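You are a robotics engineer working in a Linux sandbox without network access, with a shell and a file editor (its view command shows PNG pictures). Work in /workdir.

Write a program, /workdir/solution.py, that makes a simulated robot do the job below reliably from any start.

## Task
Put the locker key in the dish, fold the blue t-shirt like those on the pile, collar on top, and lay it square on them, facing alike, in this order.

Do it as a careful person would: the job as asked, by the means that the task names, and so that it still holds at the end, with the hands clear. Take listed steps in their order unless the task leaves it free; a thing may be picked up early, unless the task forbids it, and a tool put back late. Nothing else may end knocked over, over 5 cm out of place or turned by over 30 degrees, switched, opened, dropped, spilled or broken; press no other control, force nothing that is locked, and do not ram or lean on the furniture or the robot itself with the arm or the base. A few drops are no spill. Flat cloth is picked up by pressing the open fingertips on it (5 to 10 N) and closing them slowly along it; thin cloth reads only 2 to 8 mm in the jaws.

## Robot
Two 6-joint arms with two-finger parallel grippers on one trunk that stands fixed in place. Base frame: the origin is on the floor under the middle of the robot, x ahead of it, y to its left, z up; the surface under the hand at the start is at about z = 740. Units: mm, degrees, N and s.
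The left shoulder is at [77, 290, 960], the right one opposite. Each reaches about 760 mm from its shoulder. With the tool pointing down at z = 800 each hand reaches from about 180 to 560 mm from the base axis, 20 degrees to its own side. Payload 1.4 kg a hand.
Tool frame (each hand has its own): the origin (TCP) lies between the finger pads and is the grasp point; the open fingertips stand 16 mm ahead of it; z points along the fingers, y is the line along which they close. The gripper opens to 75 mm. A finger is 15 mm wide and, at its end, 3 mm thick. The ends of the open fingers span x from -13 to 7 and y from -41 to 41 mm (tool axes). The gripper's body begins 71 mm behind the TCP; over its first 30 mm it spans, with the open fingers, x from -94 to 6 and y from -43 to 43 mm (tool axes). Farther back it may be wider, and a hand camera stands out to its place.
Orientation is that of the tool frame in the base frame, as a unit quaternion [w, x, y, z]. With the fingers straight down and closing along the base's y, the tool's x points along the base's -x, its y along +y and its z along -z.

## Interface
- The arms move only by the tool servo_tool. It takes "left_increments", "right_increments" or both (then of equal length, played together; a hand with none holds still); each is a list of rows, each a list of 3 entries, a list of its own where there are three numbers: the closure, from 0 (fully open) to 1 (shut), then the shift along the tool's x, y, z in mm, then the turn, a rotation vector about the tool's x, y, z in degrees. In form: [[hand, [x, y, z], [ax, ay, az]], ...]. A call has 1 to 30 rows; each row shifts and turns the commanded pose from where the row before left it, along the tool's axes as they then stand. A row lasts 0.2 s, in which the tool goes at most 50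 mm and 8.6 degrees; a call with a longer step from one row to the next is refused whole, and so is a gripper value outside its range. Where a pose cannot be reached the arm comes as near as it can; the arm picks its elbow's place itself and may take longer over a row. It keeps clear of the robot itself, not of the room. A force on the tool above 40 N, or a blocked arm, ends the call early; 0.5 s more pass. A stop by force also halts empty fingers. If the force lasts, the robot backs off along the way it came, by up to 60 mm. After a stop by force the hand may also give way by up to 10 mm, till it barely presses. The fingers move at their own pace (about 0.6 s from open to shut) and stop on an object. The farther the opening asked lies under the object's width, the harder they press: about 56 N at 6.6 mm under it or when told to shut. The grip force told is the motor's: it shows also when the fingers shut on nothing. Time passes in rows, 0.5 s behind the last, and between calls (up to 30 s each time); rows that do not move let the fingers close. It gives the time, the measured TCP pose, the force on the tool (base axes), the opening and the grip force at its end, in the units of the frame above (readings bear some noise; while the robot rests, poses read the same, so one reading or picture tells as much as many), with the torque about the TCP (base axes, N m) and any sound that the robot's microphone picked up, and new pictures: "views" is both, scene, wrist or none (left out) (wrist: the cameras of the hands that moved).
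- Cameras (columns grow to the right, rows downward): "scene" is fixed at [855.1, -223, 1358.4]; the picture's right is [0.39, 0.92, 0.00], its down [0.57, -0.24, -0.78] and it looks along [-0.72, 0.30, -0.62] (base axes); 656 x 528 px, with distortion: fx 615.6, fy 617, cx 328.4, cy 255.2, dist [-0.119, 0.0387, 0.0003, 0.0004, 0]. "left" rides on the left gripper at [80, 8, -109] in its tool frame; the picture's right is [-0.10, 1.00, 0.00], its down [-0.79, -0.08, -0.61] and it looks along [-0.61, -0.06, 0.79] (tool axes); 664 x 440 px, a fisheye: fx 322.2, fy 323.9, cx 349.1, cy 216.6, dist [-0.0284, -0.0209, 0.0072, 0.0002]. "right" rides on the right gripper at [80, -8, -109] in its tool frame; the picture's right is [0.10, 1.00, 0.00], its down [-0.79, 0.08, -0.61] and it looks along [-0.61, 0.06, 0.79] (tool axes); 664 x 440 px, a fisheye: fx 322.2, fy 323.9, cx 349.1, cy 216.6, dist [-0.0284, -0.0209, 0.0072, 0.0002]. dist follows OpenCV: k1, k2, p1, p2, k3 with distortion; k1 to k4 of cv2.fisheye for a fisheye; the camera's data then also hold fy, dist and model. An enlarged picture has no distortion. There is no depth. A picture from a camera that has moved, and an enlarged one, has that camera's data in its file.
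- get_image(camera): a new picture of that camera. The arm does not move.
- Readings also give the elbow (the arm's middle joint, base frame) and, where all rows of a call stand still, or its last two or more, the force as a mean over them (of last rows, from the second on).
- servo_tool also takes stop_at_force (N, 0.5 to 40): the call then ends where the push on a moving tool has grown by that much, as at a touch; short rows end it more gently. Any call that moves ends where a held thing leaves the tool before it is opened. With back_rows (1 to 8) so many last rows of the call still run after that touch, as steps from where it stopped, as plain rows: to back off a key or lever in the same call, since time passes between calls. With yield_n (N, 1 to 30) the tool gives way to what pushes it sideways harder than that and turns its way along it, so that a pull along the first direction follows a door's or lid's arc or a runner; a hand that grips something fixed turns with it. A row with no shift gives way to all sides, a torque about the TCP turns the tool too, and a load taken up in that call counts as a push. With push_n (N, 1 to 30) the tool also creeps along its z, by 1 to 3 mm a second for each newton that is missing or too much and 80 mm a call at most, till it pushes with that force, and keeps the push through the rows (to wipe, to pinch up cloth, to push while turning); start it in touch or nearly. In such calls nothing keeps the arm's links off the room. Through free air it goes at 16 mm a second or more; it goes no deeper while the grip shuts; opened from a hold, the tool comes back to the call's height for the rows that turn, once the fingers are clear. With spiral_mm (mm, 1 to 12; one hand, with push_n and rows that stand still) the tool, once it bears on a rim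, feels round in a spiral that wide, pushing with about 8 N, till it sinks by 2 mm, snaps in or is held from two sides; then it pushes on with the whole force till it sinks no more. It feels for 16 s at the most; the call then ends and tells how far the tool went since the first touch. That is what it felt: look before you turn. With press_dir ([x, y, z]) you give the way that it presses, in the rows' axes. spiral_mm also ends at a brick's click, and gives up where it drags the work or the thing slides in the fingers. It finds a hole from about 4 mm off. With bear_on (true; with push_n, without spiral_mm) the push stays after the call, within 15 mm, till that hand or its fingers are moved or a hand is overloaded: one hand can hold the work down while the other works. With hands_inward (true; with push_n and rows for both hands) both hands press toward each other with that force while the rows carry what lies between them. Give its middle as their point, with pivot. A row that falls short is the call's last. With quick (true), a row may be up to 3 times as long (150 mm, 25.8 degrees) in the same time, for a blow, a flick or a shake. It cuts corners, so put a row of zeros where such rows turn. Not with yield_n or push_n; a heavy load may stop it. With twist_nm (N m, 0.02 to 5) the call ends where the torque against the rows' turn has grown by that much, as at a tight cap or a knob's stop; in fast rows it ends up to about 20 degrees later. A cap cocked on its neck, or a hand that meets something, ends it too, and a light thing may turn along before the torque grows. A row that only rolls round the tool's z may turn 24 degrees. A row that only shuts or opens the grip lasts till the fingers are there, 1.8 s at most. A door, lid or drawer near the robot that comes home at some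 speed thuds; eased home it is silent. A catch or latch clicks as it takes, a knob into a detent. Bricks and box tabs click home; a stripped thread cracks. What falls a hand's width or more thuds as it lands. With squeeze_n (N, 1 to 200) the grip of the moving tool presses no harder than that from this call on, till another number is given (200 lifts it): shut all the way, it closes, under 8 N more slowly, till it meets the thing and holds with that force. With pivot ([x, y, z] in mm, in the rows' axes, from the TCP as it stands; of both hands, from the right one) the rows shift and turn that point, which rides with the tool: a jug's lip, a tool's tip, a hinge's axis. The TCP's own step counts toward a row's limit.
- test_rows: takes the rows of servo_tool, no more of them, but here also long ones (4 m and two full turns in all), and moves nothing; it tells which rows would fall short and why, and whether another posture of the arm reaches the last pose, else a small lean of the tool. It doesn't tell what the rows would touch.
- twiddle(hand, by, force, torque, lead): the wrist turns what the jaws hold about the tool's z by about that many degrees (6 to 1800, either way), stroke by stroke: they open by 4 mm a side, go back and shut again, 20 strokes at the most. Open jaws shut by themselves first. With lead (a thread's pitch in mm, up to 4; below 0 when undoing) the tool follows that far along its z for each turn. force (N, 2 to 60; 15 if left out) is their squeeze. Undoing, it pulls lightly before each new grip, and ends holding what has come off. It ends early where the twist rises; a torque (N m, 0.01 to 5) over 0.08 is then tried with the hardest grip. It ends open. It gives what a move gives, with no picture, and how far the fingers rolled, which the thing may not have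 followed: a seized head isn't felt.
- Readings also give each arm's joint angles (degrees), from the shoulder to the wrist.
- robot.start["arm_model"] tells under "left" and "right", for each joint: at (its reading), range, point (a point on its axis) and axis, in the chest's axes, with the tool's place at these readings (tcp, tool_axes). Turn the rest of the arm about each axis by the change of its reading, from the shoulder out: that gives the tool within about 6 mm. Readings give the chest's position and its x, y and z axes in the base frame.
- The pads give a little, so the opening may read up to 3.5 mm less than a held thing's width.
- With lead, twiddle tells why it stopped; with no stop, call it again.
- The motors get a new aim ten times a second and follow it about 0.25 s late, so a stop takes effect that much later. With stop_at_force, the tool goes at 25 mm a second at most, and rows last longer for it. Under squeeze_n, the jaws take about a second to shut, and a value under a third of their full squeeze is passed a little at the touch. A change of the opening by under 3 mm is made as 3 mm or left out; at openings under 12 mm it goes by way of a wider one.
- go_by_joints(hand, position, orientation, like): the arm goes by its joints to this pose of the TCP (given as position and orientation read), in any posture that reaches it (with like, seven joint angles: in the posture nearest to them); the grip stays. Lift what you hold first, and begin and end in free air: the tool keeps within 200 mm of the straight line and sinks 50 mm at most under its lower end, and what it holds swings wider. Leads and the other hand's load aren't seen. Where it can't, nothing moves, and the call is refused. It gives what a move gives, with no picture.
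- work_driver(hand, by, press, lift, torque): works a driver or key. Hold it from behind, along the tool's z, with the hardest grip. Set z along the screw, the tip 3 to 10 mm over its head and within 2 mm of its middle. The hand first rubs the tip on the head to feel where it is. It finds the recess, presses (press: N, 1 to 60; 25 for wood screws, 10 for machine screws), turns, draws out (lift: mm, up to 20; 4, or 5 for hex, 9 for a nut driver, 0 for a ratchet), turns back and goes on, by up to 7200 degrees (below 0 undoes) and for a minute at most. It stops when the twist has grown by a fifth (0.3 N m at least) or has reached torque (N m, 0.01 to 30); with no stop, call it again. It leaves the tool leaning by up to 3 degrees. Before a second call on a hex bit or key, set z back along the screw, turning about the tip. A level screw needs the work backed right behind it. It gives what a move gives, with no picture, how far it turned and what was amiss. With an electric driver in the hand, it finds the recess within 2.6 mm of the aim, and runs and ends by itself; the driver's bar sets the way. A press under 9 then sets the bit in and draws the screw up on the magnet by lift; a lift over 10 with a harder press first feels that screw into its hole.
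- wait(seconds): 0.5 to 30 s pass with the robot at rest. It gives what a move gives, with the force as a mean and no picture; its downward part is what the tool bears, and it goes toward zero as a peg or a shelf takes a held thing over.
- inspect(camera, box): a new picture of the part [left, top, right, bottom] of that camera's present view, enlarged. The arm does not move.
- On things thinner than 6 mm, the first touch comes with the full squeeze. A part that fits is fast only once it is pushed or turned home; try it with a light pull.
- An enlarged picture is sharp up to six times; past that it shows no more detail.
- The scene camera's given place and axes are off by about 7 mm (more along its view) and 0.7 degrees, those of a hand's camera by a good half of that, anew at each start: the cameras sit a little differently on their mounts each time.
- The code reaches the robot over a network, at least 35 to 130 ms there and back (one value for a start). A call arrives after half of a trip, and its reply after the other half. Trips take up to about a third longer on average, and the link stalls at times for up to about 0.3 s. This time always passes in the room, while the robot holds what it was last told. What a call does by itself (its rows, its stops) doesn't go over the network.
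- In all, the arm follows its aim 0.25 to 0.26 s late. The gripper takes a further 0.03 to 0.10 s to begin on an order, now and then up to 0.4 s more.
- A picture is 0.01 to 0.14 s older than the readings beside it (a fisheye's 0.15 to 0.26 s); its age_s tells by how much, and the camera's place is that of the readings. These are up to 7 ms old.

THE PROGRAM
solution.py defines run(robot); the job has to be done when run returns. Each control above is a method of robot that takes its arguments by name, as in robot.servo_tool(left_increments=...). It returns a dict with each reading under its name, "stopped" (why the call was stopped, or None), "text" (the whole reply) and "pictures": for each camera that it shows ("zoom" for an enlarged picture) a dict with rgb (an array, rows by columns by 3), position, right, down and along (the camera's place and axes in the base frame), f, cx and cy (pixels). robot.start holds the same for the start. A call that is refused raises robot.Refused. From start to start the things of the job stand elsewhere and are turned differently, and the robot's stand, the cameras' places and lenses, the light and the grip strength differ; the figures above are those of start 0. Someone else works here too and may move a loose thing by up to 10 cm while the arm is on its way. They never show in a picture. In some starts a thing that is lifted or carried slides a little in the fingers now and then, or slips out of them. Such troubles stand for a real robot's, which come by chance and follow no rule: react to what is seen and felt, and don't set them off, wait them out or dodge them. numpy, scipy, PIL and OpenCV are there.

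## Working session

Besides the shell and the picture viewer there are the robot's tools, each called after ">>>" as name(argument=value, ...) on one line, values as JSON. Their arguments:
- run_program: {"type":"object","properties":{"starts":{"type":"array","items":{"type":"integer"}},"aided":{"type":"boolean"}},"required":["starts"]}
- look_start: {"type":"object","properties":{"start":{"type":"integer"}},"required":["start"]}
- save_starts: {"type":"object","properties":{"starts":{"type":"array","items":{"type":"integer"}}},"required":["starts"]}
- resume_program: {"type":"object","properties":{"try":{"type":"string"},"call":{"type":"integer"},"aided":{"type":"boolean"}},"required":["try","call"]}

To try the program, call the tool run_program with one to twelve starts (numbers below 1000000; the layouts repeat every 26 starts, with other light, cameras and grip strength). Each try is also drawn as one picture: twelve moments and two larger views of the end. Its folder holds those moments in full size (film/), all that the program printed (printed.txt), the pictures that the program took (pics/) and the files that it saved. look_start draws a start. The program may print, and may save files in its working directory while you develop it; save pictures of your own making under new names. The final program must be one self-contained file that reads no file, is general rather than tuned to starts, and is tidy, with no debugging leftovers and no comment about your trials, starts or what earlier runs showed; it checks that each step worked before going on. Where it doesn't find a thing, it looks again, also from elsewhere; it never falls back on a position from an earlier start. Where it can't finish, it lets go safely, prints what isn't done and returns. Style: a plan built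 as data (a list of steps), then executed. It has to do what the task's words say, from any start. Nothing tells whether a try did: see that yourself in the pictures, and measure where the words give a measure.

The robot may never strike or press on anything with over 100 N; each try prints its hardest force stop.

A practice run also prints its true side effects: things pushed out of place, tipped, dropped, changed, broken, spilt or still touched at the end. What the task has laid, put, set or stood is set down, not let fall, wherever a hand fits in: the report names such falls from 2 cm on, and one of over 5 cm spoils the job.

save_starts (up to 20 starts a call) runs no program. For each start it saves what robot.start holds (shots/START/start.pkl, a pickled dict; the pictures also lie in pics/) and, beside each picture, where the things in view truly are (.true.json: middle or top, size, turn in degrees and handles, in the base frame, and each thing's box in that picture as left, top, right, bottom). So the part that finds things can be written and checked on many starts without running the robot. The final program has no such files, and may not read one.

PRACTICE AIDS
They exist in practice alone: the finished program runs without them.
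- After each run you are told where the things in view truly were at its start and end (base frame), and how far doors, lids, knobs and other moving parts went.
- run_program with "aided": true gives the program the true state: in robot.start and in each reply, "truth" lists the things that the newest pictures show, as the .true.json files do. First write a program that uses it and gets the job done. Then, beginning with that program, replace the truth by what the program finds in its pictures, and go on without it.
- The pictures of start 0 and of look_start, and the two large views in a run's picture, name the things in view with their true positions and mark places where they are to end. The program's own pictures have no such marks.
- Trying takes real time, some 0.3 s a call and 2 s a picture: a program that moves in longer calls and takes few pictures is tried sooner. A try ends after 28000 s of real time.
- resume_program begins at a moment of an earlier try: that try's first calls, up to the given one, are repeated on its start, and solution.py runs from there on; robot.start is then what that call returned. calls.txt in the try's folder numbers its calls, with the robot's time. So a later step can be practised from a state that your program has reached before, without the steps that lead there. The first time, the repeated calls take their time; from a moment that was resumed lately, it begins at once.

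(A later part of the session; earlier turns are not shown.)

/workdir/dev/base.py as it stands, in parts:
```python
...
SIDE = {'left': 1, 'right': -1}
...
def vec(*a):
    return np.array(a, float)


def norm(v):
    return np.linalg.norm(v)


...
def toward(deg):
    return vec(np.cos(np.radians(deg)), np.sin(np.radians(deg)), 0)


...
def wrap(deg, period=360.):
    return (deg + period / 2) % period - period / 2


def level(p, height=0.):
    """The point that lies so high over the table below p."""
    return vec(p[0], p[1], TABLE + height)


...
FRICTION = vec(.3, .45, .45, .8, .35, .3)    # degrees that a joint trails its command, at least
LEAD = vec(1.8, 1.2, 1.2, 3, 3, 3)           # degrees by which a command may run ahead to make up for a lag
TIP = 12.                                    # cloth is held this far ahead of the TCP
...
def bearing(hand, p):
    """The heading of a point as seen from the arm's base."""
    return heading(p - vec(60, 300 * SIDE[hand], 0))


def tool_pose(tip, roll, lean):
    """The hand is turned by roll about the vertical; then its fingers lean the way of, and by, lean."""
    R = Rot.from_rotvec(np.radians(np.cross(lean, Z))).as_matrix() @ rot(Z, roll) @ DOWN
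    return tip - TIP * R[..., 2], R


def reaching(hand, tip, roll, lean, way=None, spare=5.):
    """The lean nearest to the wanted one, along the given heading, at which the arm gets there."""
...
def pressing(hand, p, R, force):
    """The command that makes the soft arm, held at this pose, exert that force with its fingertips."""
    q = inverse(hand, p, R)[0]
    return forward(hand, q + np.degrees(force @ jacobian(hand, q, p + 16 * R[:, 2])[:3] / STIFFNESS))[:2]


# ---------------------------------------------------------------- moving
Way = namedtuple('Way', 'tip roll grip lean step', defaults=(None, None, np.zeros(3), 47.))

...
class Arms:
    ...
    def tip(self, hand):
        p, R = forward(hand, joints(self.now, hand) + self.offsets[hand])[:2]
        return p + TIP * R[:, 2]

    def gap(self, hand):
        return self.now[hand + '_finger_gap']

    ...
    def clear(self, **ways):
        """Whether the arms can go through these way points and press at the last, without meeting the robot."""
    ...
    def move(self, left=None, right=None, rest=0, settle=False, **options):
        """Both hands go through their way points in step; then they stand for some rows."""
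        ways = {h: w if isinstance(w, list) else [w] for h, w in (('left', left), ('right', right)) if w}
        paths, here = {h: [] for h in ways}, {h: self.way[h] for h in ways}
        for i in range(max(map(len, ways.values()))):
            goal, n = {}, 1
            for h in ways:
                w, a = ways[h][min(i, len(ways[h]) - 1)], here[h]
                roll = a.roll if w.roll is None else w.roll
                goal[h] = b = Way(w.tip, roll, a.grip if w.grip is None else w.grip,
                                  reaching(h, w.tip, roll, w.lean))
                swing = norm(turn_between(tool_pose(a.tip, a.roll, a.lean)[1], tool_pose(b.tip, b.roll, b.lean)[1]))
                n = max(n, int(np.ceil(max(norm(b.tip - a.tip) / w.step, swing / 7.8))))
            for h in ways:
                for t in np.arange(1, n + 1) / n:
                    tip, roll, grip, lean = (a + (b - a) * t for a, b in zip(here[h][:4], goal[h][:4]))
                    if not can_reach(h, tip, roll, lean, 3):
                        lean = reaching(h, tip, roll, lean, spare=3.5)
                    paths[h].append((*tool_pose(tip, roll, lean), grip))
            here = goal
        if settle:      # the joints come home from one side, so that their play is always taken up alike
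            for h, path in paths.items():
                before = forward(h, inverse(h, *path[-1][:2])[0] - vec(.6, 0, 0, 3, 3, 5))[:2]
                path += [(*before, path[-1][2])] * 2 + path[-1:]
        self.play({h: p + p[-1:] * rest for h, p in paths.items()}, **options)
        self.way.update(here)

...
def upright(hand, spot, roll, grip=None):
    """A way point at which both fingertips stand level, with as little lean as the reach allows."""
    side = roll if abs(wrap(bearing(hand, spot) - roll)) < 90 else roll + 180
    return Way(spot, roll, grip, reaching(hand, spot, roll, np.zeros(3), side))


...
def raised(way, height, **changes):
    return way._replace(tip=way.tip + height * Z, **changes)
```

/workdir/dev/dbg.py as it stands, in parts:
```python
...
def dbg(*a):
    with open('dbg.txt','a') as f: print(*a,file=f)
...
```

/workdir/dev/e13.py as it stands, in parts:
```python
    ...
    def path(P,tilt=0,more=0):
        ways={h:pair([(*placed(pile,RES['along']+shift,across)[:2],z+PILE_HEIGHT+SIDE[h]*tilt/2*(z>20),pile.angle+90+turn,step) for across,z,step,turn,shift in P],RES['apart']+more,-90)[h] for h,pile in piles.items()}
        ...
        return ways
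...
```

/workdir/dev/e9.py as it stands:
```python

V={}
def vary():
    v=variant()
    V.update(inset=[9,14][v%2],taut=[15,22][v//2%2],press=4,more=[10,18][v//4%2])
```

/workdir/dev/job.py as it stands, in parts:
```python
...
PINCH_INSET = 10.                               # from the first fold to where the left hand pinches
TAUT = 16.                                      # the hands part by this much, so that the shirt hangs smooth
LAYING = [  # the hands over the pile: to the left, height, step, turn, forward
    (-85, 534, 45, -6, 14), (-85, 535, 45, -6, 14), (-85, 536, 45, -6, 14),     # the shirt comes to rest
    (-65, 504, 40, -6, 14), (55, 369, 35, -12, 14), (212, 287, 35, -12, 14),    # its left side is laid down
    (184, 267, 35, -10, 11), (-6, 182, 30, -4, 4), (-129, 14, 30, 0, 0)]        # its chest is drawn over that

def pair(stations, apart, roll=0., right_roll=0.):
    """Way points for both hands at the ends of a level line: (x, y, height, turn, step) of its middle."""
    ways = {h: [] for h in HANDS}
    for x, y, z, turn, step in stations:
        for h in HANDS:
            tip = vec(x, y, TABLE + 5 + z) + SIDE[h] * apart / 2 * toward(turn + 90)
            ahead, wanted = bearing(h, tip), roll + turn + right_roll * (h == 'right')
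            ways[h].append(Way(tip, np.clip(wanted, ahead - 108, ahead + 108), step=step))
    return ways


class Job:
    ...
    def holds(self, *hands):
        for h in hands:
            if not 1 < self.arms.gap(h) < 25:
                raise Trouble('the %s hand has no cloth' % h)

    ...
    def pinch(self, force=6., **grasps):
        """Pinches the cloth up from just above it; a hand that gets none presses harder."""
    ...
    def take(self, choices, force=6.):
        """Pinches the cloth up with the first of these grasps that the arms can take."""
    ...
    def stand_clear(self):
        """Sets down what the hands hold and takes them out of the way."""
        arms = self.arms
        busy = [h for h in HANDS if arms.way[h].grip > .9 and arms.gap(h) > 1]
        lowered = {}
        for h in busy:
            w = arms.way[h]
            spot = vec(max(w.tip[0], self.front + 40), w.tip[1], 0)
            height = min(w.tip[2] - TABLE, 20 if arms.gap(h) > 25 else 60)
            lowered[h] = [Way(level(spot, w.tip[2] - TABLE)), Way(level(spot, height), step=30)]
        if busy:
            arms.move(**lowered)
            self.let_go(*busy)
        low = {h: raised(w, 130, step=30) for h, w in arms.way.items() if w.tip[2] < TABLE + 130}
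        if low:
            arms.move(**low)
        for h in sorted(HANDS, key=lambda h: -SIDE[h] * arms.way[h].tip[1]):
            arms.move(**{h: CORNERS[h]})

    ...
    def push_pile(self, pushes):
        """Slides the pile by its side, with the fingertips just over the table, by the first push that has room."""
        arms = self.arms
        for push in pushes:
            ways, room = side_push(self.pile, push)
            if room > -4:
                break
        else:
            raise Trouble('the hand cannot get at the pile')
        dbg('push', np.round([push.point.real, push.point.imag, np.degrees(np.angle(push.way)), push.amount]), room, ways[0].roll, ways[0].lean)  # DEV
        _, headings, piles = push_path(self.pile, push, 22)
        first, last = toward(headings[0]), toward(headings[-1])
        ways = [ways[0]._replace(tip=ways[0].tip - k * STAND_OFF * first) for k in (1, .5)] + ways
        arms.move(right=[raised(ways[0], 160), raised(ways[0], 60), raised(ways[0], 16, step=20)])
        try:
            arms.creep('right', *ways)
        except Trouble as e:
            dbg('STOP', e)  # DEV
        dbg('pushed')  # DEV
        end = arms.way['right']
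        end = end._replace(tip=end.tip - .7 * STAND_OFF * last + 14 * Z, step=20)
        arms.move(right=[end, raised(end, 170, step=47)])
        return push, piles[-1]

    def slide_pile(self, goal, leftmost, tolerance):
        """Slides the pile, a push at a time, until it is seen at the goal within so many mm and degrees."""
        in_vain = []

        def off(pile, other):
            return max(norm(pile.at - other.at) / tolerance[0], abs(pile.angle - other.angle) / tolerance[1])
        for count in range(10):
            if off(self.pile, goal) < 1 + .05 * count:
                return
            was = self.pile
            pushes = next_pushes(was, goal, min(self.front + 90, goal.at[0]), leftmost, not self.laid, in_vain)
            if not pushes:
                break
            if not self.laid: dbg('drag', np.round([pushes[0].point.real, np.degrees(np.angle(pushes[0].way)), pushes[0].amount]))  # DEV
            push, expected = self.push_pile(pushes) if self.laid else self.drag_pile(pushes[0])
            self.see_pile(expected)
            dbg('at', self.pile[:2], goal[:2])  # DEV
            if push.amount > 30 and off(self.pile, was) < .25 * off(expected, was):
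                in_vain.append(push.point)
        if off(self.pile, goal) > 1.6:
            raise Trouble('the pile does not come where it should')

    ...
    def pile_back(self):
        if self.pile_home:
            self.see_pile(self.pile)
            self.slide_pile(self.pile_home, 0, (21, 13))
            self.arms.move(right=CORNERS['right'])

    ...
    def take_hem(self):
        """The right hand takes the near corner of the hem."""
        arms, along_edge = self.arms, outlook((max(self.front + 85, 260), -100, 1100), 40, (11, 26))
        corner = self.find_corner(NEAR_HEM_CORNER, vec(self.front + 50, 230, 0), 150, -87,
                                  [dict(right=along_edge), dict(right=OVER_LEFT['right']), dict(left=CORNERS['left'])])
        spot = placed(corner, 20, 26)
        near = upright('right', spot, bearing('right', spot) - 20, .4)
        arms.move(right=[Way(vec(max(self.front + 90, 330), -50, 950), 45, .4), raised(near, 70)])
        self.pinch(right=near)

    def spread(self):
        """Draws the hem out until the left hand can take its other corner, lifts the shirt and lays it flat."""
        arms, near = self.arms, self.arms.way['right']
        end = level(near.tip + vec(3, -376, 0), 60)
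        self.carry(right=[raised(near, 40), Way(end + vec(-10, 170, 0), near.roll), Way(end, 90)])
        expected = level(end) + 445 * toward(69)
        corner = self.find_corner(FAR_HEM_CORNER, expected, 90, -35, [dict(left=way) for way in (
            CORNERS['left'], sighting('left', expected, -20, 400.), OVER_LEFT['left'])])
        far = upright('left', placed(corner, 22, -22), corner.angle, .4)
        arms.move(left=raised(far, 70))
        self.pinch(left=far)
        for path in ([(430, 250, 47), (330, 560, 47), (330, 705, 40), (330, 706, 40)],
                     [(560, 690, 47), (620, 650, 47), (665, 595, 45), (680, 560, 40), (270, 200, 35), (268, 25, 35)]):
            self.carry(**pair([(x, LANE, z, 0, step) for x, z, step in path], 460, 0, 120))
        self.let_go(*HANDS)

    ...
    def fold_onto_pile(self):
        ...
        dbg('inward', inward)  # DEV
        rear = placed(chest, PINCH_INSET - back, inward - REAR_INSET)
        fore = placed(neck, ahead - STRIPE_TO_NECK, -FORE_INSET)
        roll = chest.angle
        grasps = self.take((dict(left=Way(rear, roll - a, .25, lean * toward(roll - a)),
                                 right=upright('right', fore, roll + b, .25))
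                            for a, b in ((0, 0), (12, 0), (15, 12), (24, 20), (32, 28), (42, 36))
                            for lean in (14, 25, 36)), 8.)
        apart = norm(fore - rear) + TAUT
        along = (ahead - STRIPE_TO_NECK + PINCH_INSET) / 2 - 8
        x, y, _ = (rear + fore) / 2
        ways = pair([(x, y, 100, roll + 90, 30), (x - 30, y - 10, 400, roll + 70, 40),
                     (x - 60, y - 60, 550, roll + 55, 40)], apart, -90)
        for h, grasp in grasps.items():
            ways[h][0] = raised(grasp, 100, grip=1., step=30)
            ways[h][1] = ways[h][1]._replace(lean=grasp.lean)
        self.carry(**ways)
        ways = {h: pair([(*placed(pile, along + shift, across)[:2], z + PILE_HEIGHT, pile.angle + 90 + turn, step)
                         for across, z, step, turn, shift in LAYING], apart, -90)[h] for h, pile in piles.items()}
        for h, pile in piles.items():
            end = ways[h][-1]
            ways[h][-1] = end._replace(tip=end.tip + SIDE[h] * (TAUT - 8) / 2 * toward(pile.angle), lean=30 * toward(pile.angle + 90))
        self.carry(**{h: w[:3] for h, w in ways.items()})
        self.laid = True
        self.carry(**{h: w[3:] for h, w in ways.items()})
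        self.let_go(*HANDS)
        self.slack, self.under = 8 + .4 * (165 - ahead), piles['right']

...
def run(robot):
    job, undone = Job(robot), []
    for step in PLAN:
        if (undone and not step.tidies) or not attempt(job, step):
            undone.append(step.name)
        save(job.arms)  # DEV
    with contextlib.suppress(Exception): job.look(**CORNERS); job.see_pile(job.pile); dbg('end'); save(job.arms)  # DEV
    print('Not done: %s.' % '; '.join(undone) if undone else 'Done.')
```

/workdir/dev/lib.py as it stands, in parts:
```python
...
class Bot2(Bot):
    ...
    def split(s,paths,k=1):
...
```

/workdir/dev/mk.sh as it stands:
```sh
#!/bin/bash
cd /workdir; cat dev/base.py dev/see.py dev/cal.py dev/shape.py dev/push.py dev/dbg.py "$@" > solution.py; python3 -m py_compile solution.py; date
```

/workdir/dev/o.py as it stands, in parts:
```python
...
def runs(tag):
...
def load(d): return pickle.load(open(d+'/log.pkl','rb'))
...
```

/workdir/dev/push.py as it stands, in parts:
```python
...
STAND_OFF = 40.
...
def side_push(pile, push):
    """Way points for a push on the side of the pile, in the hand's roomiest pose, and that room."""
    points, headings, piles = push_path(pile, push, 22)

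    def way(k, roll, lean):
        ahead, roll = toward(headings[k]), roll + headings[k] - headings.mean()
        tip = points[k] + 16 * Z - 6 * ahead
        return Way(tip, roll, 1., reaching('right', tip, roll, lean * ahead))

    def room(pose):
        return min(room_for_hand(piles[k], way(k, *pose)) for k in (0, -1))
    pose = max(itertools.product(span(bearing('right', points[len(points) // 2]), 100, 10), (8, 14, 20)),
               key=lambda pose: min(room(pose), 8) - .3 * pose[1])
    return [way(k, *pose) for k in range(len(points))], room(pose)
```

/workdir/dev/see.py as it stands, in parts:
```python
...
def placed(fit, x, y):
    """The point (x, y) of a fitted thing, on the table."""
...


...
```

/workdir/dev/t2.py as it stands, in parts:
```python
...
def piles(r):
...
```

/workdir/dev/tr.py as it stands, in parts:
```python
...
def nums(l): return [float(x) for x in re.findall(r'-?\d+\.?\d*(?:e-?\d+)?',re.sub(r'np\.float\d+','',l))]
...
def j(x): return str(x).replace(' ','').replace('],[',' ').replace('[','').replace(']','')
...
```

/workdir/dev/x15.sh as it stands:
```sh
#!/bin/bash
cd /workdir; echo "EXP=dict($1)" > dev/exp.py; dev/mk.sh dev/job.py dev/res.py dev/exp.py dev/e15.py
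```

```bash
cd /workdir; for s in 1260 1270; do grep -B14 -A1 "^STOP" runs/036_start$s/dbg.txt | sed 's/| l .*| r/r/; s/np.float64//g; s/\([0-9]\.[0-9]\)[0-9]*/\1/g' | cut -c1-150; echo; done; cat > dev/pe.py <<'E'
import sys; sys.path.insert(0,'/workdir/dev')
from tr import *
for tag in sys.argv[1].split(','):
  for d in runs(tag):
    log=load(d); H=[];E=None;back=False
    for l in open(d+'/dbg.txt'):
        if l.startswith('== pile_back'): back=True
        if l.startswith('at ') and back: v=nums(l); E=v
    if E is None: continue
    Q=[t for r in log for t in r.get('truth',[]) if t['name'].startswith('folded') and t['centre'][2]>760]
    print(d.split('start')[1],'home',j(Q[0]['centre'][:2]),'err',j((np.array(E[4:6])-Q[0]['centre'][:2]).round().tolist()),round(wrap(E[7]-Q[0]['yaw']-90,180)),'| end err',j((np.array(E[:2])-Q[-1]['centre'][:2]).round().tolist()),round(wrap(E[3]-Q[-1]['yaw']-90,180)))
E
python3 dev/pe.py 027,035,036
```

```text
creep [ 9.8 -6.6 12.3] [ 0.8 -1.1  4.  -0.  -1.3  0.3]
#124 t=358.2 (9s)  r [ 511 -544  777] e[  7 -17   9] F[-5  1  2] g0.0  
creep [ 9.6 -6.7 11.2] [ 0.6 -0.6  4.1  0.1 -1.6  0.8]
pushed
#125 t=359.9 (9s)  r [ 499 -565  940] e[  1   0 -12] F[-5  4 -3] g0.0  
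#126 t=364.1 (3s) r r [ 341 -117 1332] e[3 0 0] F[1 0 0] g75.0  
pile (array([ 517.5, -389.4,  740. ]), (-2.4)) Fit(at=array([ 479.4, -396. ,  740. ]), angle=(-2.3), score=(143.9))
at (array([ 520. , -389.4,  740. ]), (-0.2)) (array([ 506. , -421.9,  740. ]), (7.7))
push [ -17.  136. -110.   35.] 6.4 88.7 [ -6.9 -18.8   0. ]
#127 t=370.9 (5s)  r [ 459 -174 1072] e[-1 -1  6] F[-4 -2 -2] g26.0  
#128 t=375.9 (3s)  r [ 527 -206  788] e[ 2 -1  8] F[-12  -5   0] g0.0  
#129 t=377.0 (1s)  r [ 522 -206  766] e[4 0 8] F[-9 -4  2] g0.0  
creep [-3.8 -1.1  1.6] [ 0.1  1.  -0.3  1.3 -0.4  0.5]
#130 t=378.1 (1s)  r [ 519 -216  759] e[-2  7 -1] F[-1  0  0] g0.0 stopped in row 3 (right hand): the force on the tool passed its limit at 40 N (the 
STOP the arm stopped: stopped in row 3 (right hand): the force on the tool passed its limit at 40 N (the readings are from after the stop); the comman
pushed

#96 t=291.8 (14s)  r [ 437 -205  763] e[ 3  4 -7] F[4 3 0] g0.0  
creep [-1.   0.6 -1.5] [ 0.2 -1.4  1.5  0.3  1.1 -0.1]
#97 t=293.0 (15s)  r [ 420 -216  765] e[ 3  5 -5] F[ 4  3 -2] g0.0  
creep [ 0.  -1.   0.4] [-0.2 -1.3  1.   0.5  1.2 -0.5]
pushed
#98 t=294.8 (8s)  r [ 435 -194  943] e[-1 -2 -7] F[-1 -1 -2] g0.0  
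#99 t=300.8 (6s) r r [ 342 -118 1338] e[ 2  3 -2] F[1 0 3] g75.0  
pile (array([ 480.8, -393.6,  740. ]), (-17.5)) Fit(at=array([ 443.5, -391.7,  740. ]), angle=(-29.5), score=(158.2))
at (array([ 487.9, -406.2,  740. ]), (-20.7)) (array([ 456.5, -413.1,  740. ]), (-5.4))
push [-128.  136. -110.   45.] 6.4 68.1 [-13.1 -15.1   0. ]
#100 t=307.2 (5s)  r [ 465 -192  778] e[1 0 1] F[-10  -5   1] g0.0  
#101 t=308.4 (1s)  r [ 464 -191  762] e[ 0 -3  3] F[2 1 0] g0.0  
creep [ 0.8 -0.1  1.2] [ 0.1  0.6 -0.9  0.2 -0.6  0.3]
#102 t=309.5 (1s)  r [ 458 -194  757] e[ 8 13 -5] F[ 1  0 -2] g0.0 stopped in row 3 (right hand): the force on the tool passed its limit at 40 N (the 
STOP the arm stopped: stopped in row 3 (right hand): the force on the tool passed its limit at 40 N (the readings are from after the stop); the comman
pushed

625 home 557.0,-435.0 err -18.0,10.0 0 | end err -19.0,13.0 1
652 home 475.0,-369.0 err -6.0,6.0 1 | end err -5.0,6.0 2
680 home 548.0,-534.0 err -2.0,7.0 1 | end err 11.0,6.0 4
707 home 537.0,-522.0 err -4.0,4.0 0 | end err 6.0,1.0 2
734 home 624.0,-412.0 err -17.0,8.0 0 | end err -10.0,5.0 3
762 home 537.0,-429.0 err -10.0,0.0 0 | end err -4.0,-1.0 3
790 home 556.0,-585.0 err -9.0,14.0 0 | end err 0.0,16.0 1
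818 home 514.0,-426.0 err -21.0,-4.0 -1 | end err -18.0,-0.0 2
846 home 495.0,-542.0 err -26.0,1.0 0 | end err -20.0,0.0 1
873 home 488.0,-429.0 err -18.0,-1.0 0 | end err -18.0,-4.0 4
902 home 555.0,-393.0 err -24.0,-1.0 0 | end err -28.0,5.0 4
929 home 477.0,-397.0 err -9.0,4.0 -1 | end err -9.0,7.0 1
985 home 552.0,-549.0 err -4.0,20.0 1 | end err 1.0,16.0 3
994 home 624.0,-412.0 err -14.0,2.0 0 | end err -7.0,6.0 0
1022 home 537.0,-429.0 err -10.0,5.0 1 | end err -5.0,7.0 2
1084 home 555.0,-393.0 err -23.0,-6.0 -1 | end err -19.0,-0.0 1
1092 home 488.0,-553.0 err -15.0,6.0 -1 | end err -10.0,12.0 2
1121 home 542.0,-453.0 err -10.0,17.0 1 | end err -7.0,19.0 3
1151 home 491.0,-405.0 err -18.0,-1.0 -2 | end err -28.0,8.0 2
1179 home 566.0,-418.0 err -3.0,6.0 0 | end err 4.0,3.0 4
1207 home 543.0,-500.0 err -18.0,8.0 0 | end err -13.0,14.0 2
1248 home 488.0,-553.0 err -22.0,13.0 -1 | end err -19.0,11.0 1
1250 home 475.0,-369.0 err 0.0,16.0 1 | end err 5.0,22.0 3
1254 home 624.0,-412.0 err -9.0,1.0 0 | end err -8.0,15.0 3
1256 home 537.0,-429.0 err -4.0,7.0 0 | end err -1.0,11.0 3
1258 home 556.0,-585.0 err -3.0,10.0 0 | end err 6.0,1.0 2
1260 home 514.0,-426.0 err -8.0,4.0 0 | end err -7.0,-0.0 2
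1262 home 495.0,-542.0 err -24.0,3.0 -1 | end err -19.0,-11.0 3
1266 home 555.0,-393.0 err -13.0,-5.0 0 | end err -14.0,13.0 3
1268 home 553.0,-434.0 err 5.0,10.0 -1 | end err 2.0,0.0 3
1270 home 472.0,-413.0 err -16.0,-0.0 0 | end err -16.0,2.0 1
```

```bash
cd /workdir; python3 - <<'E'
def sub(f,a,b,n=1):
    s=open(f).read(); assert s.count(a)>=1,(f,a); open(f,'w').write(s.replace(a,b) if n==0 else s.replace(a,b,n))
J='dev/job.py'; B='dev/base.py'
sub(B,"Way = namedtuple('Way', 'tip roll grip lean step', defaults=(None, None, np.zeros(3), 47.))","Way = namedtuple('Way', 'tip roll grip lean force step', defaults=(None, None, np.zeros(3), np.zeros(3), 47.))")
sub(B,"""                goal[h] = b = Way(w.tip, roll, a.grip if w.grip is None else w.grip,
                                  reaching(h, w.tip, roll, w.lean))""","""                goal[h] = b = Way(w.tip, roll, a.grip if w.grip is None else w.grip,
                                  reaching(h, w.tip, roll, w.lean), w.force)""")
sub(B,"""                    tip, roll, grip, lean = (a + (b - a) * t for a, b in zip(here[h][:4], goal[h][:4]))""","""                    tip, roll, grip, lean, force = (a + (b - a) * t for a, b in zip(here[h][:5], goal[h][:5]))""")
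sub(B,"""                    paths[h].append((*tool_pose(tip, roll, lean), grip))""","""                    paths[h].append((*pressing(h, *tool_pose(tip, roll, lean), force), grip))""")
sub(B,"vec(1.8, 1.2, 1.2, 3, 3, 3)           #","vec(2, 2, 2, 3, 3, 3)                 #")
sub(J,'''def pair(stations, apart, roll=0., right_roll=0.):
    """Way points for both hands at the ends of a level line: (x, y, height, turn, step) of its middle."""''','''def pair(stations, apart, roll=0., right_roll=0., pull=0.):
    """Way points for both hands at the ends of a level line: (x, y, height, turn, step) of its middle."""''')
sub(J,"""            ways[h].append(Way(tip, np.clip(wanted, ahead - 108, ahead + 108), step=step))""","""            ways[h].append(Way(tip, np.clip(wanted, ahead - 108, ahead + 108),
                               force=SIDE[h] * pull * toward(turn + 90), step=step))""")
sub(J,"TAUT = 16.                                      # the hands part by this much, so that the shirt hangs smooth\n","PULL = 4.                                       # with which the hands draw apart, so that the shirt hangs smooth\n")
sub(J,"apart = norm(fore - rear) + TAUT","apart = norm(fore - rear) + 8")
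sub(J,"(x - 60, y - 60, 550, roll + 55, 40)], apart, -90)","(x - 60, y - 60, 550, roll + 55, 40)], apart, -90, pull=PULL)")
sub(J,"ways[h][0] = raised(grasp, 100, grip=1., step=30)","ways[h][0] = raised(grasp, 100, grip=1., force=ways[h][0].force, step=30)")
sub(J,"for across, z, step, turn, shift in LAYING], apart, -90)[h] for h, pile in piles.items()}","for across, z, step, turn, shift in LAYING], apart, -90, pull=PULL)[h]\n                for h, pile in piles.items()}")
sub(J,"""            end = ways[h][-1]
            ways[h][-1] = end._replace(tip=end.tip + SIDE[h] * (TAUT - 8) / 2 * toward(pile.angle), lean=30 * toward(pile.angle + 90))
""","""            ways[h][-2] = ways[h][-2]._replace(force=ways[h][-2].force * V['ease'])
            ways[h][-1] = ways[h][-1]._replace(force=0 * Z, lean=30 * toward(pile.angle + 90))
""")
sub(J,"if not 1 < self.arms.gap(h) < 25:","if not .3 < self.arms.gap(h) < 25:")
sub(J,"and arms.gap(h) > 1]","and arms.gap(h) > .3]")
sub(J,"""        spot = placed(corner, 20, 26)
        near = upright('right', spot, bearing('right', spot) - 20, .4)
        arms.move(right=[Way(vec(max(self.front + 90, 330), -50, 950), 45, .4), raised(near, 70)])
        self.pinch(right=near)
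""","""        arms.move(right=Way(vec(max(self.front + 90, 330), -50, 950), 45, .4))
        self.take(dict(right=upright('right', placed(corner, 20, inset), bearing('right', corner.at) + turn, .4))
                  for inset, turn in ((26, -23), (30, -3), (34, 12), (48, 0), (62, 0), (80, 0)))
""")
sub(J,"end = level(near.tip + vec(3, -376, 0), 60)","end = level((max(near.tip[0], 285), near.tip[1] - 376), 60)")
sub(J,"""            ways, room = side_push(self.pile, push)
            if room > -4:
                break
""","""            ways, room = side_push(self.pile, push)
            if room > -4 and arms.clear(right=[raised(ways[0], 160), ways[0], ways[-1]]):
                break
""")
sub(J,"""        first, last = toward(headings[0]), toward(headings[-1])
        ways = [ways[0]._replace(tip=ways[0].tip - k * STAND_OFF * first) for k in (1, .5)] + ways
""","")
sub(J,".7 * STAND_OFF * last + 14 * Z",".7 * STAND_OFF * toward(headings[-1]) + 14 * Z")
sub('dev/push.py',"reaching('right', tip, roll, lean * ahead))","reaching('right', tip, roll, lean * ahead, spare=11.))")
sub('dev/push.py',"""    return [way(k, *pose) for k in range(len(points))], room(pose)""","""    ways = [way(k, *pose) for k in range(len(points))]
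    return [ways[0]._replace(tip=ways[0].tip - k * STAND_OFF * toward(headings[0])) for k in (1, .5)] + ways, room(pose)""")
sub(J,"self.slide_pile(self.pile_home, 0, (21, 13))","self.slide_pile(self.pile_home._replace(at=placed(self.pile_home, 8, -2)), 0, (15, 10))")
sub(J,"if off(self.pile, goal) > 1.6:","if off(self.pile, goal) > 1.9:")
sub(J,"    job, undone = Job(robot), []\n","    job, undone = Job(robot), []\n    vary()  # DEV\n")
open('dev/e9.py','w').write('''
V={}
def vary():
    global PULL
    n=int(os.getcwd().split('start')[-1].split('_')[0])
    PULL=[2.5,4,6][n%3]; V.update(ease=.6)
''')
E
grep -n "Way(" dev/job.py dev/push.py dev/base.py | grep -v "step=" | cut -c1-170; dev/mk.sh dev/job.py dev/e9.py; timeout 500 python3 dev/fake.py none "0,290,(560,-440,5)" "1,160,(430,-500,-20)" "2,338,(600,-480,20)" "5,250,(550,-430,10)" 2>&1 | cut -c1-150 | tail -40
```

```text
dev/job.py:5:    return Way(vec(*tip), roll, 0., vec(*lean, 0))
dev/job.py:30:            ways[h].append(Way(tip, np.clip(wanted, ahead - 108, ahead + 108),
dev/job.py:70:                       Way(w.tip + 130 * Z, w.roll)]
dev/job.py:260:        ways = [Way(p + (PILE_HEIGHT + 2) * Z, bearing('right', p), 1.) for p in points]
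dev/job.py:342:        arms.move(right=Way(vec(max(self.front + 90, 330), -50, 950), 45, .4))
dev/job.py:350:        self.carry(right=[raised(near, 40), Way(end + vec(-10, 170, 0), near.roll), Way(end, 90)])
dev/job.py:437:        grasps = self.take((dict(left=Way(rear, roll - a, .25, lean * toward(roll - a)),
dev/push.py:89:        return Way(tip, roll, 1., reaching('right', tip, roll, lean * ahead, spare=11.))
dev/base.py:163:        self.way = {h: Way(p + TIP * R[:, 2], 0., 0.) for h, (p, R) in self.command.items()}
dev/base.py:242:        self.way[hand] = Way(p + TIP * R[:, 2], roll, 1. if self.gap(hand) < 9 else 1 - self.gap(hand) / 75, lean)
dev/base.py:267:                goal[h] = b = Way(w.tip, roll, a.grip if w.grip is None else w.grip,
dev/base.py:330:    return Way(spot, roll, grip, reaching(hand, spot, roll, np.zeros(3), side))
dev/base.py:339:    return Way(tip, roll, 0., lean)
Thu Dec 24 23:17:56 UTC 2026
Done.
== 0 290 (560, -440, 5) 336.6 124
== fetch_pile drag [-126.   90.  119.]
== fetch_pile drag [111. -90. 119.]
== fetch_pile drag [-126.  150.   86.]
== pile_back push [-176.  -50.  -20.   77.] 2.966421340761883 74.35509300215368 [  2.8 -19.8   0. ]
== pile_back push [-176. -101.  -20.   45.] 1.855481786495757 -136.8757914298382 [ 22.2 -19.2   0. ]
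Done.
== 1 160 (430, -500, -20) 342.8 125
== fetch_pile drag [-126.  105.  166.]
== fetch_pile drag [  0. 105.  45.]
== pile_back push [-176.    0.  -20.   45.] 5.045399240415097 103.94312241781434 [  3.4 -19.7   0. ]
== pile_back push [-72. 136. -70.  77.] -3.687550318198305 38.46642200178185 [12.  -5.4  0. ]
== pile_back push [ -72.  136. -110.   59.] 1.2981490123090087 42.430115926025564 [-3.1 -3.8  0. ]
Done.
== 2 338 (600, -480, 20) 362.8 136
== fetch_pile drag [-126.  120.  230.]
== fetch_pile drag [111. -90.  62.]
== fetch_pile drag [-126.   90.   62.]
== pile_back push [-176. -101.    0.   77.] 3.01189091070109 69.76435046682595 [ 10.3 -17.2   0. ]
== pile_back push [-128.  136.  -70.   77.] 2.476308346852039 63.596068621459835 [-1.2 -7.9  0. ]
== pile_back push [-176. -101.  -20.   45.] 3.7729498139293 -153.4149755924063 [18.  -8.8  0. ]
Done.
== 5 250 (550, -430, 10) 358.4 133
== fetch_pile drag [-126.   90.  119.]
== fetch_pile drag [111. -90. 119.]
== fetch_pile drag [-126.  135.   86.]
== pile_back push [-176. -101.    0.   77.] 3.1492704968099834 70.04321034089028 [  9.5 -17.6   0. ]
== pile_back push [-128.  136. -110.   45.] 1.1167149315076141 61.024349910692536 [-0.3 -4.   0. ]
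== pile_back push [-176. -101.    0.   27.] 3.819925228364091 -143.5921395764707 [20.  -0.3  0. ]
```

>>> run_program(starts=[1249,1251,1252,1253,1256,1257,1258,1260,1262,1263,1268,1270], aided=true)

```text
start 1249: the program ran to its end; ended at 365 s after 119 calls; force stops 0; side effects: none; picture: runs/037_start1249/film.png
truly, at the start (base frame, mm): locker key middle [396.0, -120.0, 748.0], turned 91.0 degrees; dish top [476.0, 432.0, 744.0], turned -119.0 degrees; blue t-shirt middle [567.0, 16.0, 755.0], its own corners (two of the hem, then the upper outer ends) [[748.0, 304.0, 742.0], [387.0, 276.0, 742.0], [472.0, 12.0, 741.0], [661.0, 31.0, 741.0]], the middle of its top edge [553.0, -71.0, 772.0], 39% lying open; dish middle [476.0, 432.0, 752.0], turned -119.0 degrees; folded blue t-shirt middle [557.0, -435.0, 769.0], turned -92.0 degrees; folded blue t-shirt middle [574.0, -445.0, 749.0], turned -94.0 degrees
truly, at the end (base frame, mm): locker key middle [469.0, 428.0, 752.0], turned 167.0 degrees; dish top [472.0, 434.0, 744.0], turned -119.0 degrees; blue t-shirt middle [498.0, 107.0, 747.0], its own corners (two of the hem, then the upper outer ends) [[659.0, 329.0, 742.0], [601.0, -85.0, 742.0], [565.0, -126.0, 755.0], [617.0, 315.0, 756.0]], the middle of its top edge [684.0, 75.0, 742.0], 47% lying open
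Could not fold its sides under and lay it on the pile: the left hand has no cloth.
Could not fold its sides under and lay it on the pile: the left hand has no cloth.
Not done: fold its sides under and lay it on the pile; smooth its collar; make sure that it lies square.

start 1251: the program ran to its end; ended at 446 s after 213 calls; force stops 0; side effects: none; picture: runs/037_start1251/film.png
truly, at the start (base frame, mm): locker key middle [339.0, -194.0, 748.0], turned 101.0 degrees; dish top [479.0, 390.0, 744.0], turned -88.0 degrees; blue t-shirt middle [467.0, 16.0, 755.0], its own corners (two of the hem, then the upper outer ends) [[648.0, 304.0, 742.0], [287.0, 276.0, 742.0], [372.0, 12.0, 741.0], [561.0, 31.0, 741.0]], the middle of its top edge [453.0, -71.0, 772.0], 39% lying open; dish middle [479.0, 390.0, 752.0], turned -88.0 degrees
truly, at the end (base frame, mm): locker key middle [473.0, 379.0, 752.0], turned 176.0 degrees; dish top [478.0, 390.0, 744.0], turned -87.0 degrees; blue t-shirt middle [491.0, -486.0, 793.0], its own corners (two of the hem, then the upper outer ends) [[575.0, -448.0, 798.0], [596.0, -521.0, 787.0], [547.0, -446.0, 799.0], [571.0, -519.0, 788.0]], the middle of its top edge [692.0, -447.0, 781.0], 31% lying open
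Done.

start 1252: the program ran to its end; ended at 370 s after 200 calls; force stops 0; side effects: none; picture: runs/037_start1252/film.png
truly, at the start (base frame, mm): locker key middle [389.0, -299.0, 748.0], turned 89.0 degrees; dish top [459.0, 266.0, 744.0], turned -112.0 degrees; blue t-shirt middle [517.0, -84.0, 755.0], its own corners (two of the hem, then the upper outer ends) [[698.0, 204.0, 742.0], [337.0, 176.0, 742.0], [422.0, -88.0, 741.0], [611.0, -69.0, 741.0]], the middle of its top edge [503.0, -171.0, 772.0], 39% lying open; dish middle [459.0, 266.0, 752.0], turned -112.0 degrees
truly, at the end (base frame, mm): locker key middle [460.0, 277.0, 752.0], turned 143.0 degrees; dish top [465.0, 272.0, 744.0], turned -111.0 degrees; blue t-shirt middle [553.0, -506.0, 792.0], its own corners (two of the hem, then the upper outer ends) [[693.0, -490.0, 781.0], [673.0, -604.0, 791.0], [601.0, -464.0, 799.0], [603.0, -524.0, 780.0]], the middle of its top edge [722.0, -530.0, 784.0], 28% lying open
Could not put the pile back: the hand cannot get at the pile.
Could not put the pile back: the hand cannot get at the pile.
Not done: put the pile back.

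start 1253: the program ran to its end; ended at 375 s after 135 calls; force stops 0; side effects: none; picture: runs/037_start1253/film.png
truly, at the start (base frame, mm): locker key middle [374.0, -308.0, 748.0], turned 45.0 degrees; dish top [470.0, 252.0, 744.0], turned -90.0 degrees; blue t-shirt middle [517.0, -84.0, 755.0], its own corners (two of the hem, then the upper outer ends) [[698.0, 204.0, 742.0], [337.0, 176.0, 742.0], [422.0, -88.0, 741.0], [611.0, -69.0, 741.0]], the middle of its top edge [503.0, -171.0, 772.0], 39% lying open; dish middle [470.0, 252.0, 752.0], turned -90.0 degrees
truly, at the end (base frame, mm): locker key middle [477.0, 271.0, 752.0], turned 140.0 degrees; dish top [477.0, 266.0, 744.0], turned -91.0 degrees; blue t-shirt middle [532.0, -531.0, 792.0], its own corners (two of the hem, then the upper outer ends) [[665.0, -519.0, 781.0], [663.0, -609.0, 781.0], [573.0, -516.0, 784.0], [562.0, -562.0, 780.0]], the middle of its top edge [710.0, -546.0, 781.0], 29% lying open
Could not make sure that it lies square: a part of the shirt sticks out.
Could not make sure that it lies square: a part of the shirt sticks out.
Not done: make sure that it lies square.

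start 1256: the program ran to its end; ended at 375 s after 141 calls; force stops 0; side effects: none; picture: runs/037_start1256/film.png
truly, at the start (base frame, mm): locker key middle [373.0, -114.0, 748.0], turned 94.0 degrees; dish top [476.0, 399.0, 744.0], turned -116.0 degrees; blue t-shirt middle [517.0, 16.0, 755.0], its own corners (two of the hem, then the upper outer ends) [[698.0, 304.0, 742.0], [337.0, 276.0, 742.0], [422.0, 12.0, 741.0], [611.0, 31.0, 741.0]], the middle of its top edge [503.0, -71.0, 772.0], 39% lying open; dish middle [476.0, 399.0, 752.0], turned -116.0 degrees
truly, at the end (base frame, mm): locker key middle [470.0, 407.0, 752.0], turned 161.0 degrees; dish top [477.0, 411.0, 744.0], turned -117.0 degrees; blue t-shirt middle [538.0, -436.0, 791.0], its own corners (two of the hem, then the upper outer ends) [[678.0, -382.0, 781.0], [664.0, -504.0, 780.0], [600.0, -400.0, 787.0], [565.0, -446.0, 787.0]], the middle of its top edge [713.0, -443.0, 781.0], 29% lying open
Done.

start 1257: the program ran to its end; ended at 391 s after 129 calls; force stops 0; side effects: none; picture: runs/037_start1257/film.png
truly, at the start (base frame, mm): locker key middle [435.0, -188.0, 748.0], turned 86.0 degrees; dish top [456.0, 374.0, 744.0], turned -128.0 degrees; blue t-shirt middle [567.0, 16.0, 755.0], its own corners (two of the hem, then the upper outer ends) [[748.0, 304.0, 742.0], [387.0, 276.0, 742.0], [472.0, 12.0, 741.0], [661.0, 31.0, 741.0]], the middle of its top edge [553.0, -71.0, 772.0], 39% lying open; dish middle [456.0, 374.0, 752.0], turned -128.0 degrees; folded blue t-shirt middle [566.0, -418.0, 769.0], turned -80.0 degrees; folded blue t-shirt middle [582.0, -414.0, 749.0], turned -83.0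 degrees
truly, at the end (base frame, mm): locker key middle [445.0, 366.0, 752.0], turned 153.0 degrees; dish top [447.0, 374.0, 744.0], turned -130.0 degrees; blue t-shirt middle [501.0, 112.0, 748.0], its own corners (two of the hem, then the upper outer ends) [[629.0, 362.0, 742.0], [615.0, -103.0, 742.0], [576.0, -106.0, 753.0], [614.0, 337.0, 756.0]], the middle of its top edge [690.0, 78.0, 742.0], 48% lying open
Could not fold its sides under and lay it on the pile: the left hand has no cloth.
Could not fold its sides under and lay it on the pile: the left hand has no cloth.
Not done: fold its sides under and lay it on the pile; smooth its collar; make sure that it lies square.

start 1258: the program ran to its end; ended at 712 s after 384 calls; force stops 0; side effects: none; picture: runs/037_start1258/film.png
truly, at the start (base frame, mm): locker key middle [404.0, -329.0, 748.0], turned 101.0 degrees; dish top [443.0, 231.0, 744.0], turned -91.0 degrees; blue t-shirt middle [517.0, -134.0, 755.0], its own corners (two of the hem, then the upper outer ends) [[698.0, 154.0, 742.0], [337.0, 126.0, 742.0], [422.0, -138.0, 741.0], [611.0, -119.0, 741.0]], the middle of its top edge [503.0, -221.0, 772.0], 39% lying open; dish middle [443.0, 231.0, 752.0], turned -91.0 degrees
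truly, at the end (base frame, mm): locker key middle [453.0, 228.0, 752.0], turned -103.0 degrees; dish top [446.0, 241.0, 744.0], turned -90.0 degrees; blue t-shirt middle [588.0, -599.0, 790.0], its own corners (two of the hem, then the upper outer ends) [[780.0, -534.0, 781.0], [722.0, -691.0, 780.0], [626.0, -599.0, 781.0], [620.0, -603.0, 780.0]], the middle of its top edge [755.0, -632.0, 787.0], 31% lying open
Could not put the pile back: the pile does not come where it should.
Could not put the pile back: the pile does not come where it should.
Not done: put the pile back.

start 1260: the program ran to its end; ended at 432 s after 161 calls; force stops 0; side effects: none; picture: runs/037_start1260/film.png
truly, at the start (base frame, mm): locker key middle [392.0, -179.0, 748.0], turned 34.0 degrees; dish top [454.0, 433.0, 744.0], turned -121.0 degrees; blue t-shirt middle [517.0, 16.0, 755.0], its own corners (two of the hem, then the upper outer ends) [[698.0, 304.0, 742.0], [337.0, 276.0, 742.0], [422.0, 12.0, 741.0], [611.0, 31.0, 741.0]], the middle of its top edge [503.0, -71.0, 772.0], 39% lying open; folded blue t-shirt middle [514.0, -426.0, 769.0], turned -82.0 degrees; folded blue t-shirt middle [530.0, -423.0, 749.0], turned -84.0 degrees; dish middle [454.0, 433.0, 752.0], turned -121.0 degrees
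truly, at the end (base frame, mm): locker key middle [450.0, 446.0, 752.0], turned 153.0 degrees; dish top [452.0, 442.0, 744.0], turned -122.0 degrees; blue t-shirt middle [514.0, -412.0, 794.0], its own corners (two of the hem, then the upper outer ends) [[618.0, -421.0, 791.0], [661.0, -447.0, 781.0], [554.0, -368.0, 802.0], [548.0, -427.0, 786.0]], the middle of its top edge [693.0, -411.0, 784.0], 27% lying open; folded blue t-shirt middle [538.0, -428.0, 769.0], turned -84.0 degrees; folded blue t-shirt middle [548.0, -427.0, 749.0], turned -88.0 degrees
Could not make sure that it lies square: a part of the shirt sticks out.
Could not make sure that it lies square: a part of the shirt sticks out.
Not done: make sure that it lies square.

start 1262: the program ran to its end; ended at 357 s after 137 calls; force stops 0; side effects: none; picture: runs/037_start1262/film.png
truly, at the start (base frame, mm): locker key middle [284.0, -292.0, 748.0], turned 101.0 degrees; dish top [279.0, 343.0, 744.0], turned -88.0 degrees; blue t-shirt middle [417.0, -84.0, 755.0], its own corners (two of the hem, then the upper outer ends) [[598.0, 204.0, 742.0], [237.0, 176.0, 742.0], [322.0, -88.0, 741.0], [511.0, -69.0, 741.0]], the middle of its top edge [403.0, -171.0, 772.0], 39% lying open; dish middle [279.0, 343.0, 752.0], turned -88.0 degrees
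truly, at the end (base frame, mm): locker key middle [276.0, 353.0, 752.0], turned 178.0 degrees; dish top [280.0, 350.0, 744.0], turned -90.0 degrees; blue t-shirt middle [493.0, -539.0, 790.0], its own corners (two of the hem, then the upper outer ends) [[662.0, -524.0, 781.0], [619.0, -643.0, 781.0], [513.0, -512.0, 789.0], [536.0, -561.0, 780.0]], the middle of its top edge [659.0, -597.0, 793.0], 30% lying open
Done.

start 1263: the program ran to its end; ended at 420 s after 169 calls; force stops 0; side effects: none; picture: runs/037_start1263/film.png
truly, at the start (base frame, mm): locker key middle [269.0, -183.0, 748.0], turned 41.0 degrees; dish top [319.0, 377.0, 744.0], turned -122.0 degrees; blue t-shirt middle [417.0, 16.0, 755.0], its own corners (two of the hem, then the upper outer ends) [[598.0, 304.0, 742.0], [237.0, 276.0, 742.0], [322.0, 12.0, 741.0], [511.0, 31.0, 741.0]], the middle of its top edge [403.0, -71.0, 772.0], 39% lying open; dish middle [319.0, 377.0, 752.0], turned -122.0 degrees
truly, at the end (base frame, mm): locker key middle [302.0, 373.0, 752.0], turned 151.0 degrees; dish top [314.0, 378.0, 744.0], turned -121.0 degrees; blue t-shirt middle [497.0, -437.0, 791.0], its own corners (two of the hem, then the upper outer ends) [[639.0, -406.0, 781.0], [619.0, -493.0, 781.0], [525.0, -390.0, 793.0], [563.0, -456.0, 780.0]], the middle of its top edge [681.0, -434.0, 781.0], 29% lying open
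Done.

start 1268: the program ran to its end; ended at 356 s after 131 calls; force stops 0; side effects: none; picture: runs/037_start1268/film.png
truly, at the start (base frame, mm): locker key middle [343.0, -171.0, 748.0], turned 64.0 degrees; dish top [427.0, 377.0, 744.0], turned -120.0 degrees; blue t-shirt middle [517.0, 16.0, 755.0], its own corners (two of the hem, then the upper outer ends) [[698.0, 304.0, 742.0], [337.0, 276.0, 742.0], [422.0, 12.0, 741.0], [611.0, 31.0, 741.0]], the middle of its top edge [503.0, -71.0, 772.0], 39% lying open; dish middle [427.0, 377.0, 752.0], turned -120.0 degrees
truly, at the end (base frame, mm): locker key middle [428.0, 394.0, 752.0], turned 148.0 degrees; dish top [427.0, 388.0, 744.0], turned -119.0 degrees; blue t-shirt middle [540.0, -452.0, 793.0], its own corners (two of the hem, then the upper outer ends) [[670.0, -426.0, 781.0], [669.0, -521.0, 781.0], [586.0, -427.0, 790.0], [584.0, -458.0, 786.0]], the middle of its top edge [712.0, -423.0, 781.0], 28% lying open
Done.

start 1270: the program ran to its end; ended at 285 s after 91 calls; force stops 0; side effects: none; picture: runs/037_start1270/film.png
truly, at the start (base frame, mm): locker key middle [291.0, -192.0, 748.0], turned 66.0 degrees; dish top [380.0, 447.0, 744.0], turned -77.0 degrees; blue t-shirt middle [467.0, 16.0, 755.0], its own corners (two of the hem, then the upper outer ends) [[648.0, 304.0, 742.0], [287.0, 276.0, 742.0], [372.0, 12.0, 741.0], [561.0, 31.0, 741.0]], the middle of its top edge [453.0, -71.0, 772.0], 39% lying open; dish middle [380.0, 447.0, 752.0], turned -77.0 degrees
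truly, at the end (base frame, mm): locker key middle [379.0, 452.0, 752.0], turned 160.0 degrees; dish top [382.0, 451.0, 744.0], turned -77.0 degrees; blue t-shirt middle [497.0, 125.0, 748.0], its own corners (two of the hem, then the upper outer ends) [[657.0, 343.0, 742.0], [619.0, -73.0, 742.0], [568.0, -130.0, 748.0], [586.0, 322.0, 751.0]], the middle of its top edge [677.0, 127.0, 752.0], 47% lying open
Could not fold its sides under and lay it on the pile: the shirt does not lie doubled, chest up.
Could not fold its sides under and lay it on the pile: the shirt does not lie doubled, chest up.
Not done: fold its sides under and lay it on the pile; smooth its collar; make sure that it lies square.
```

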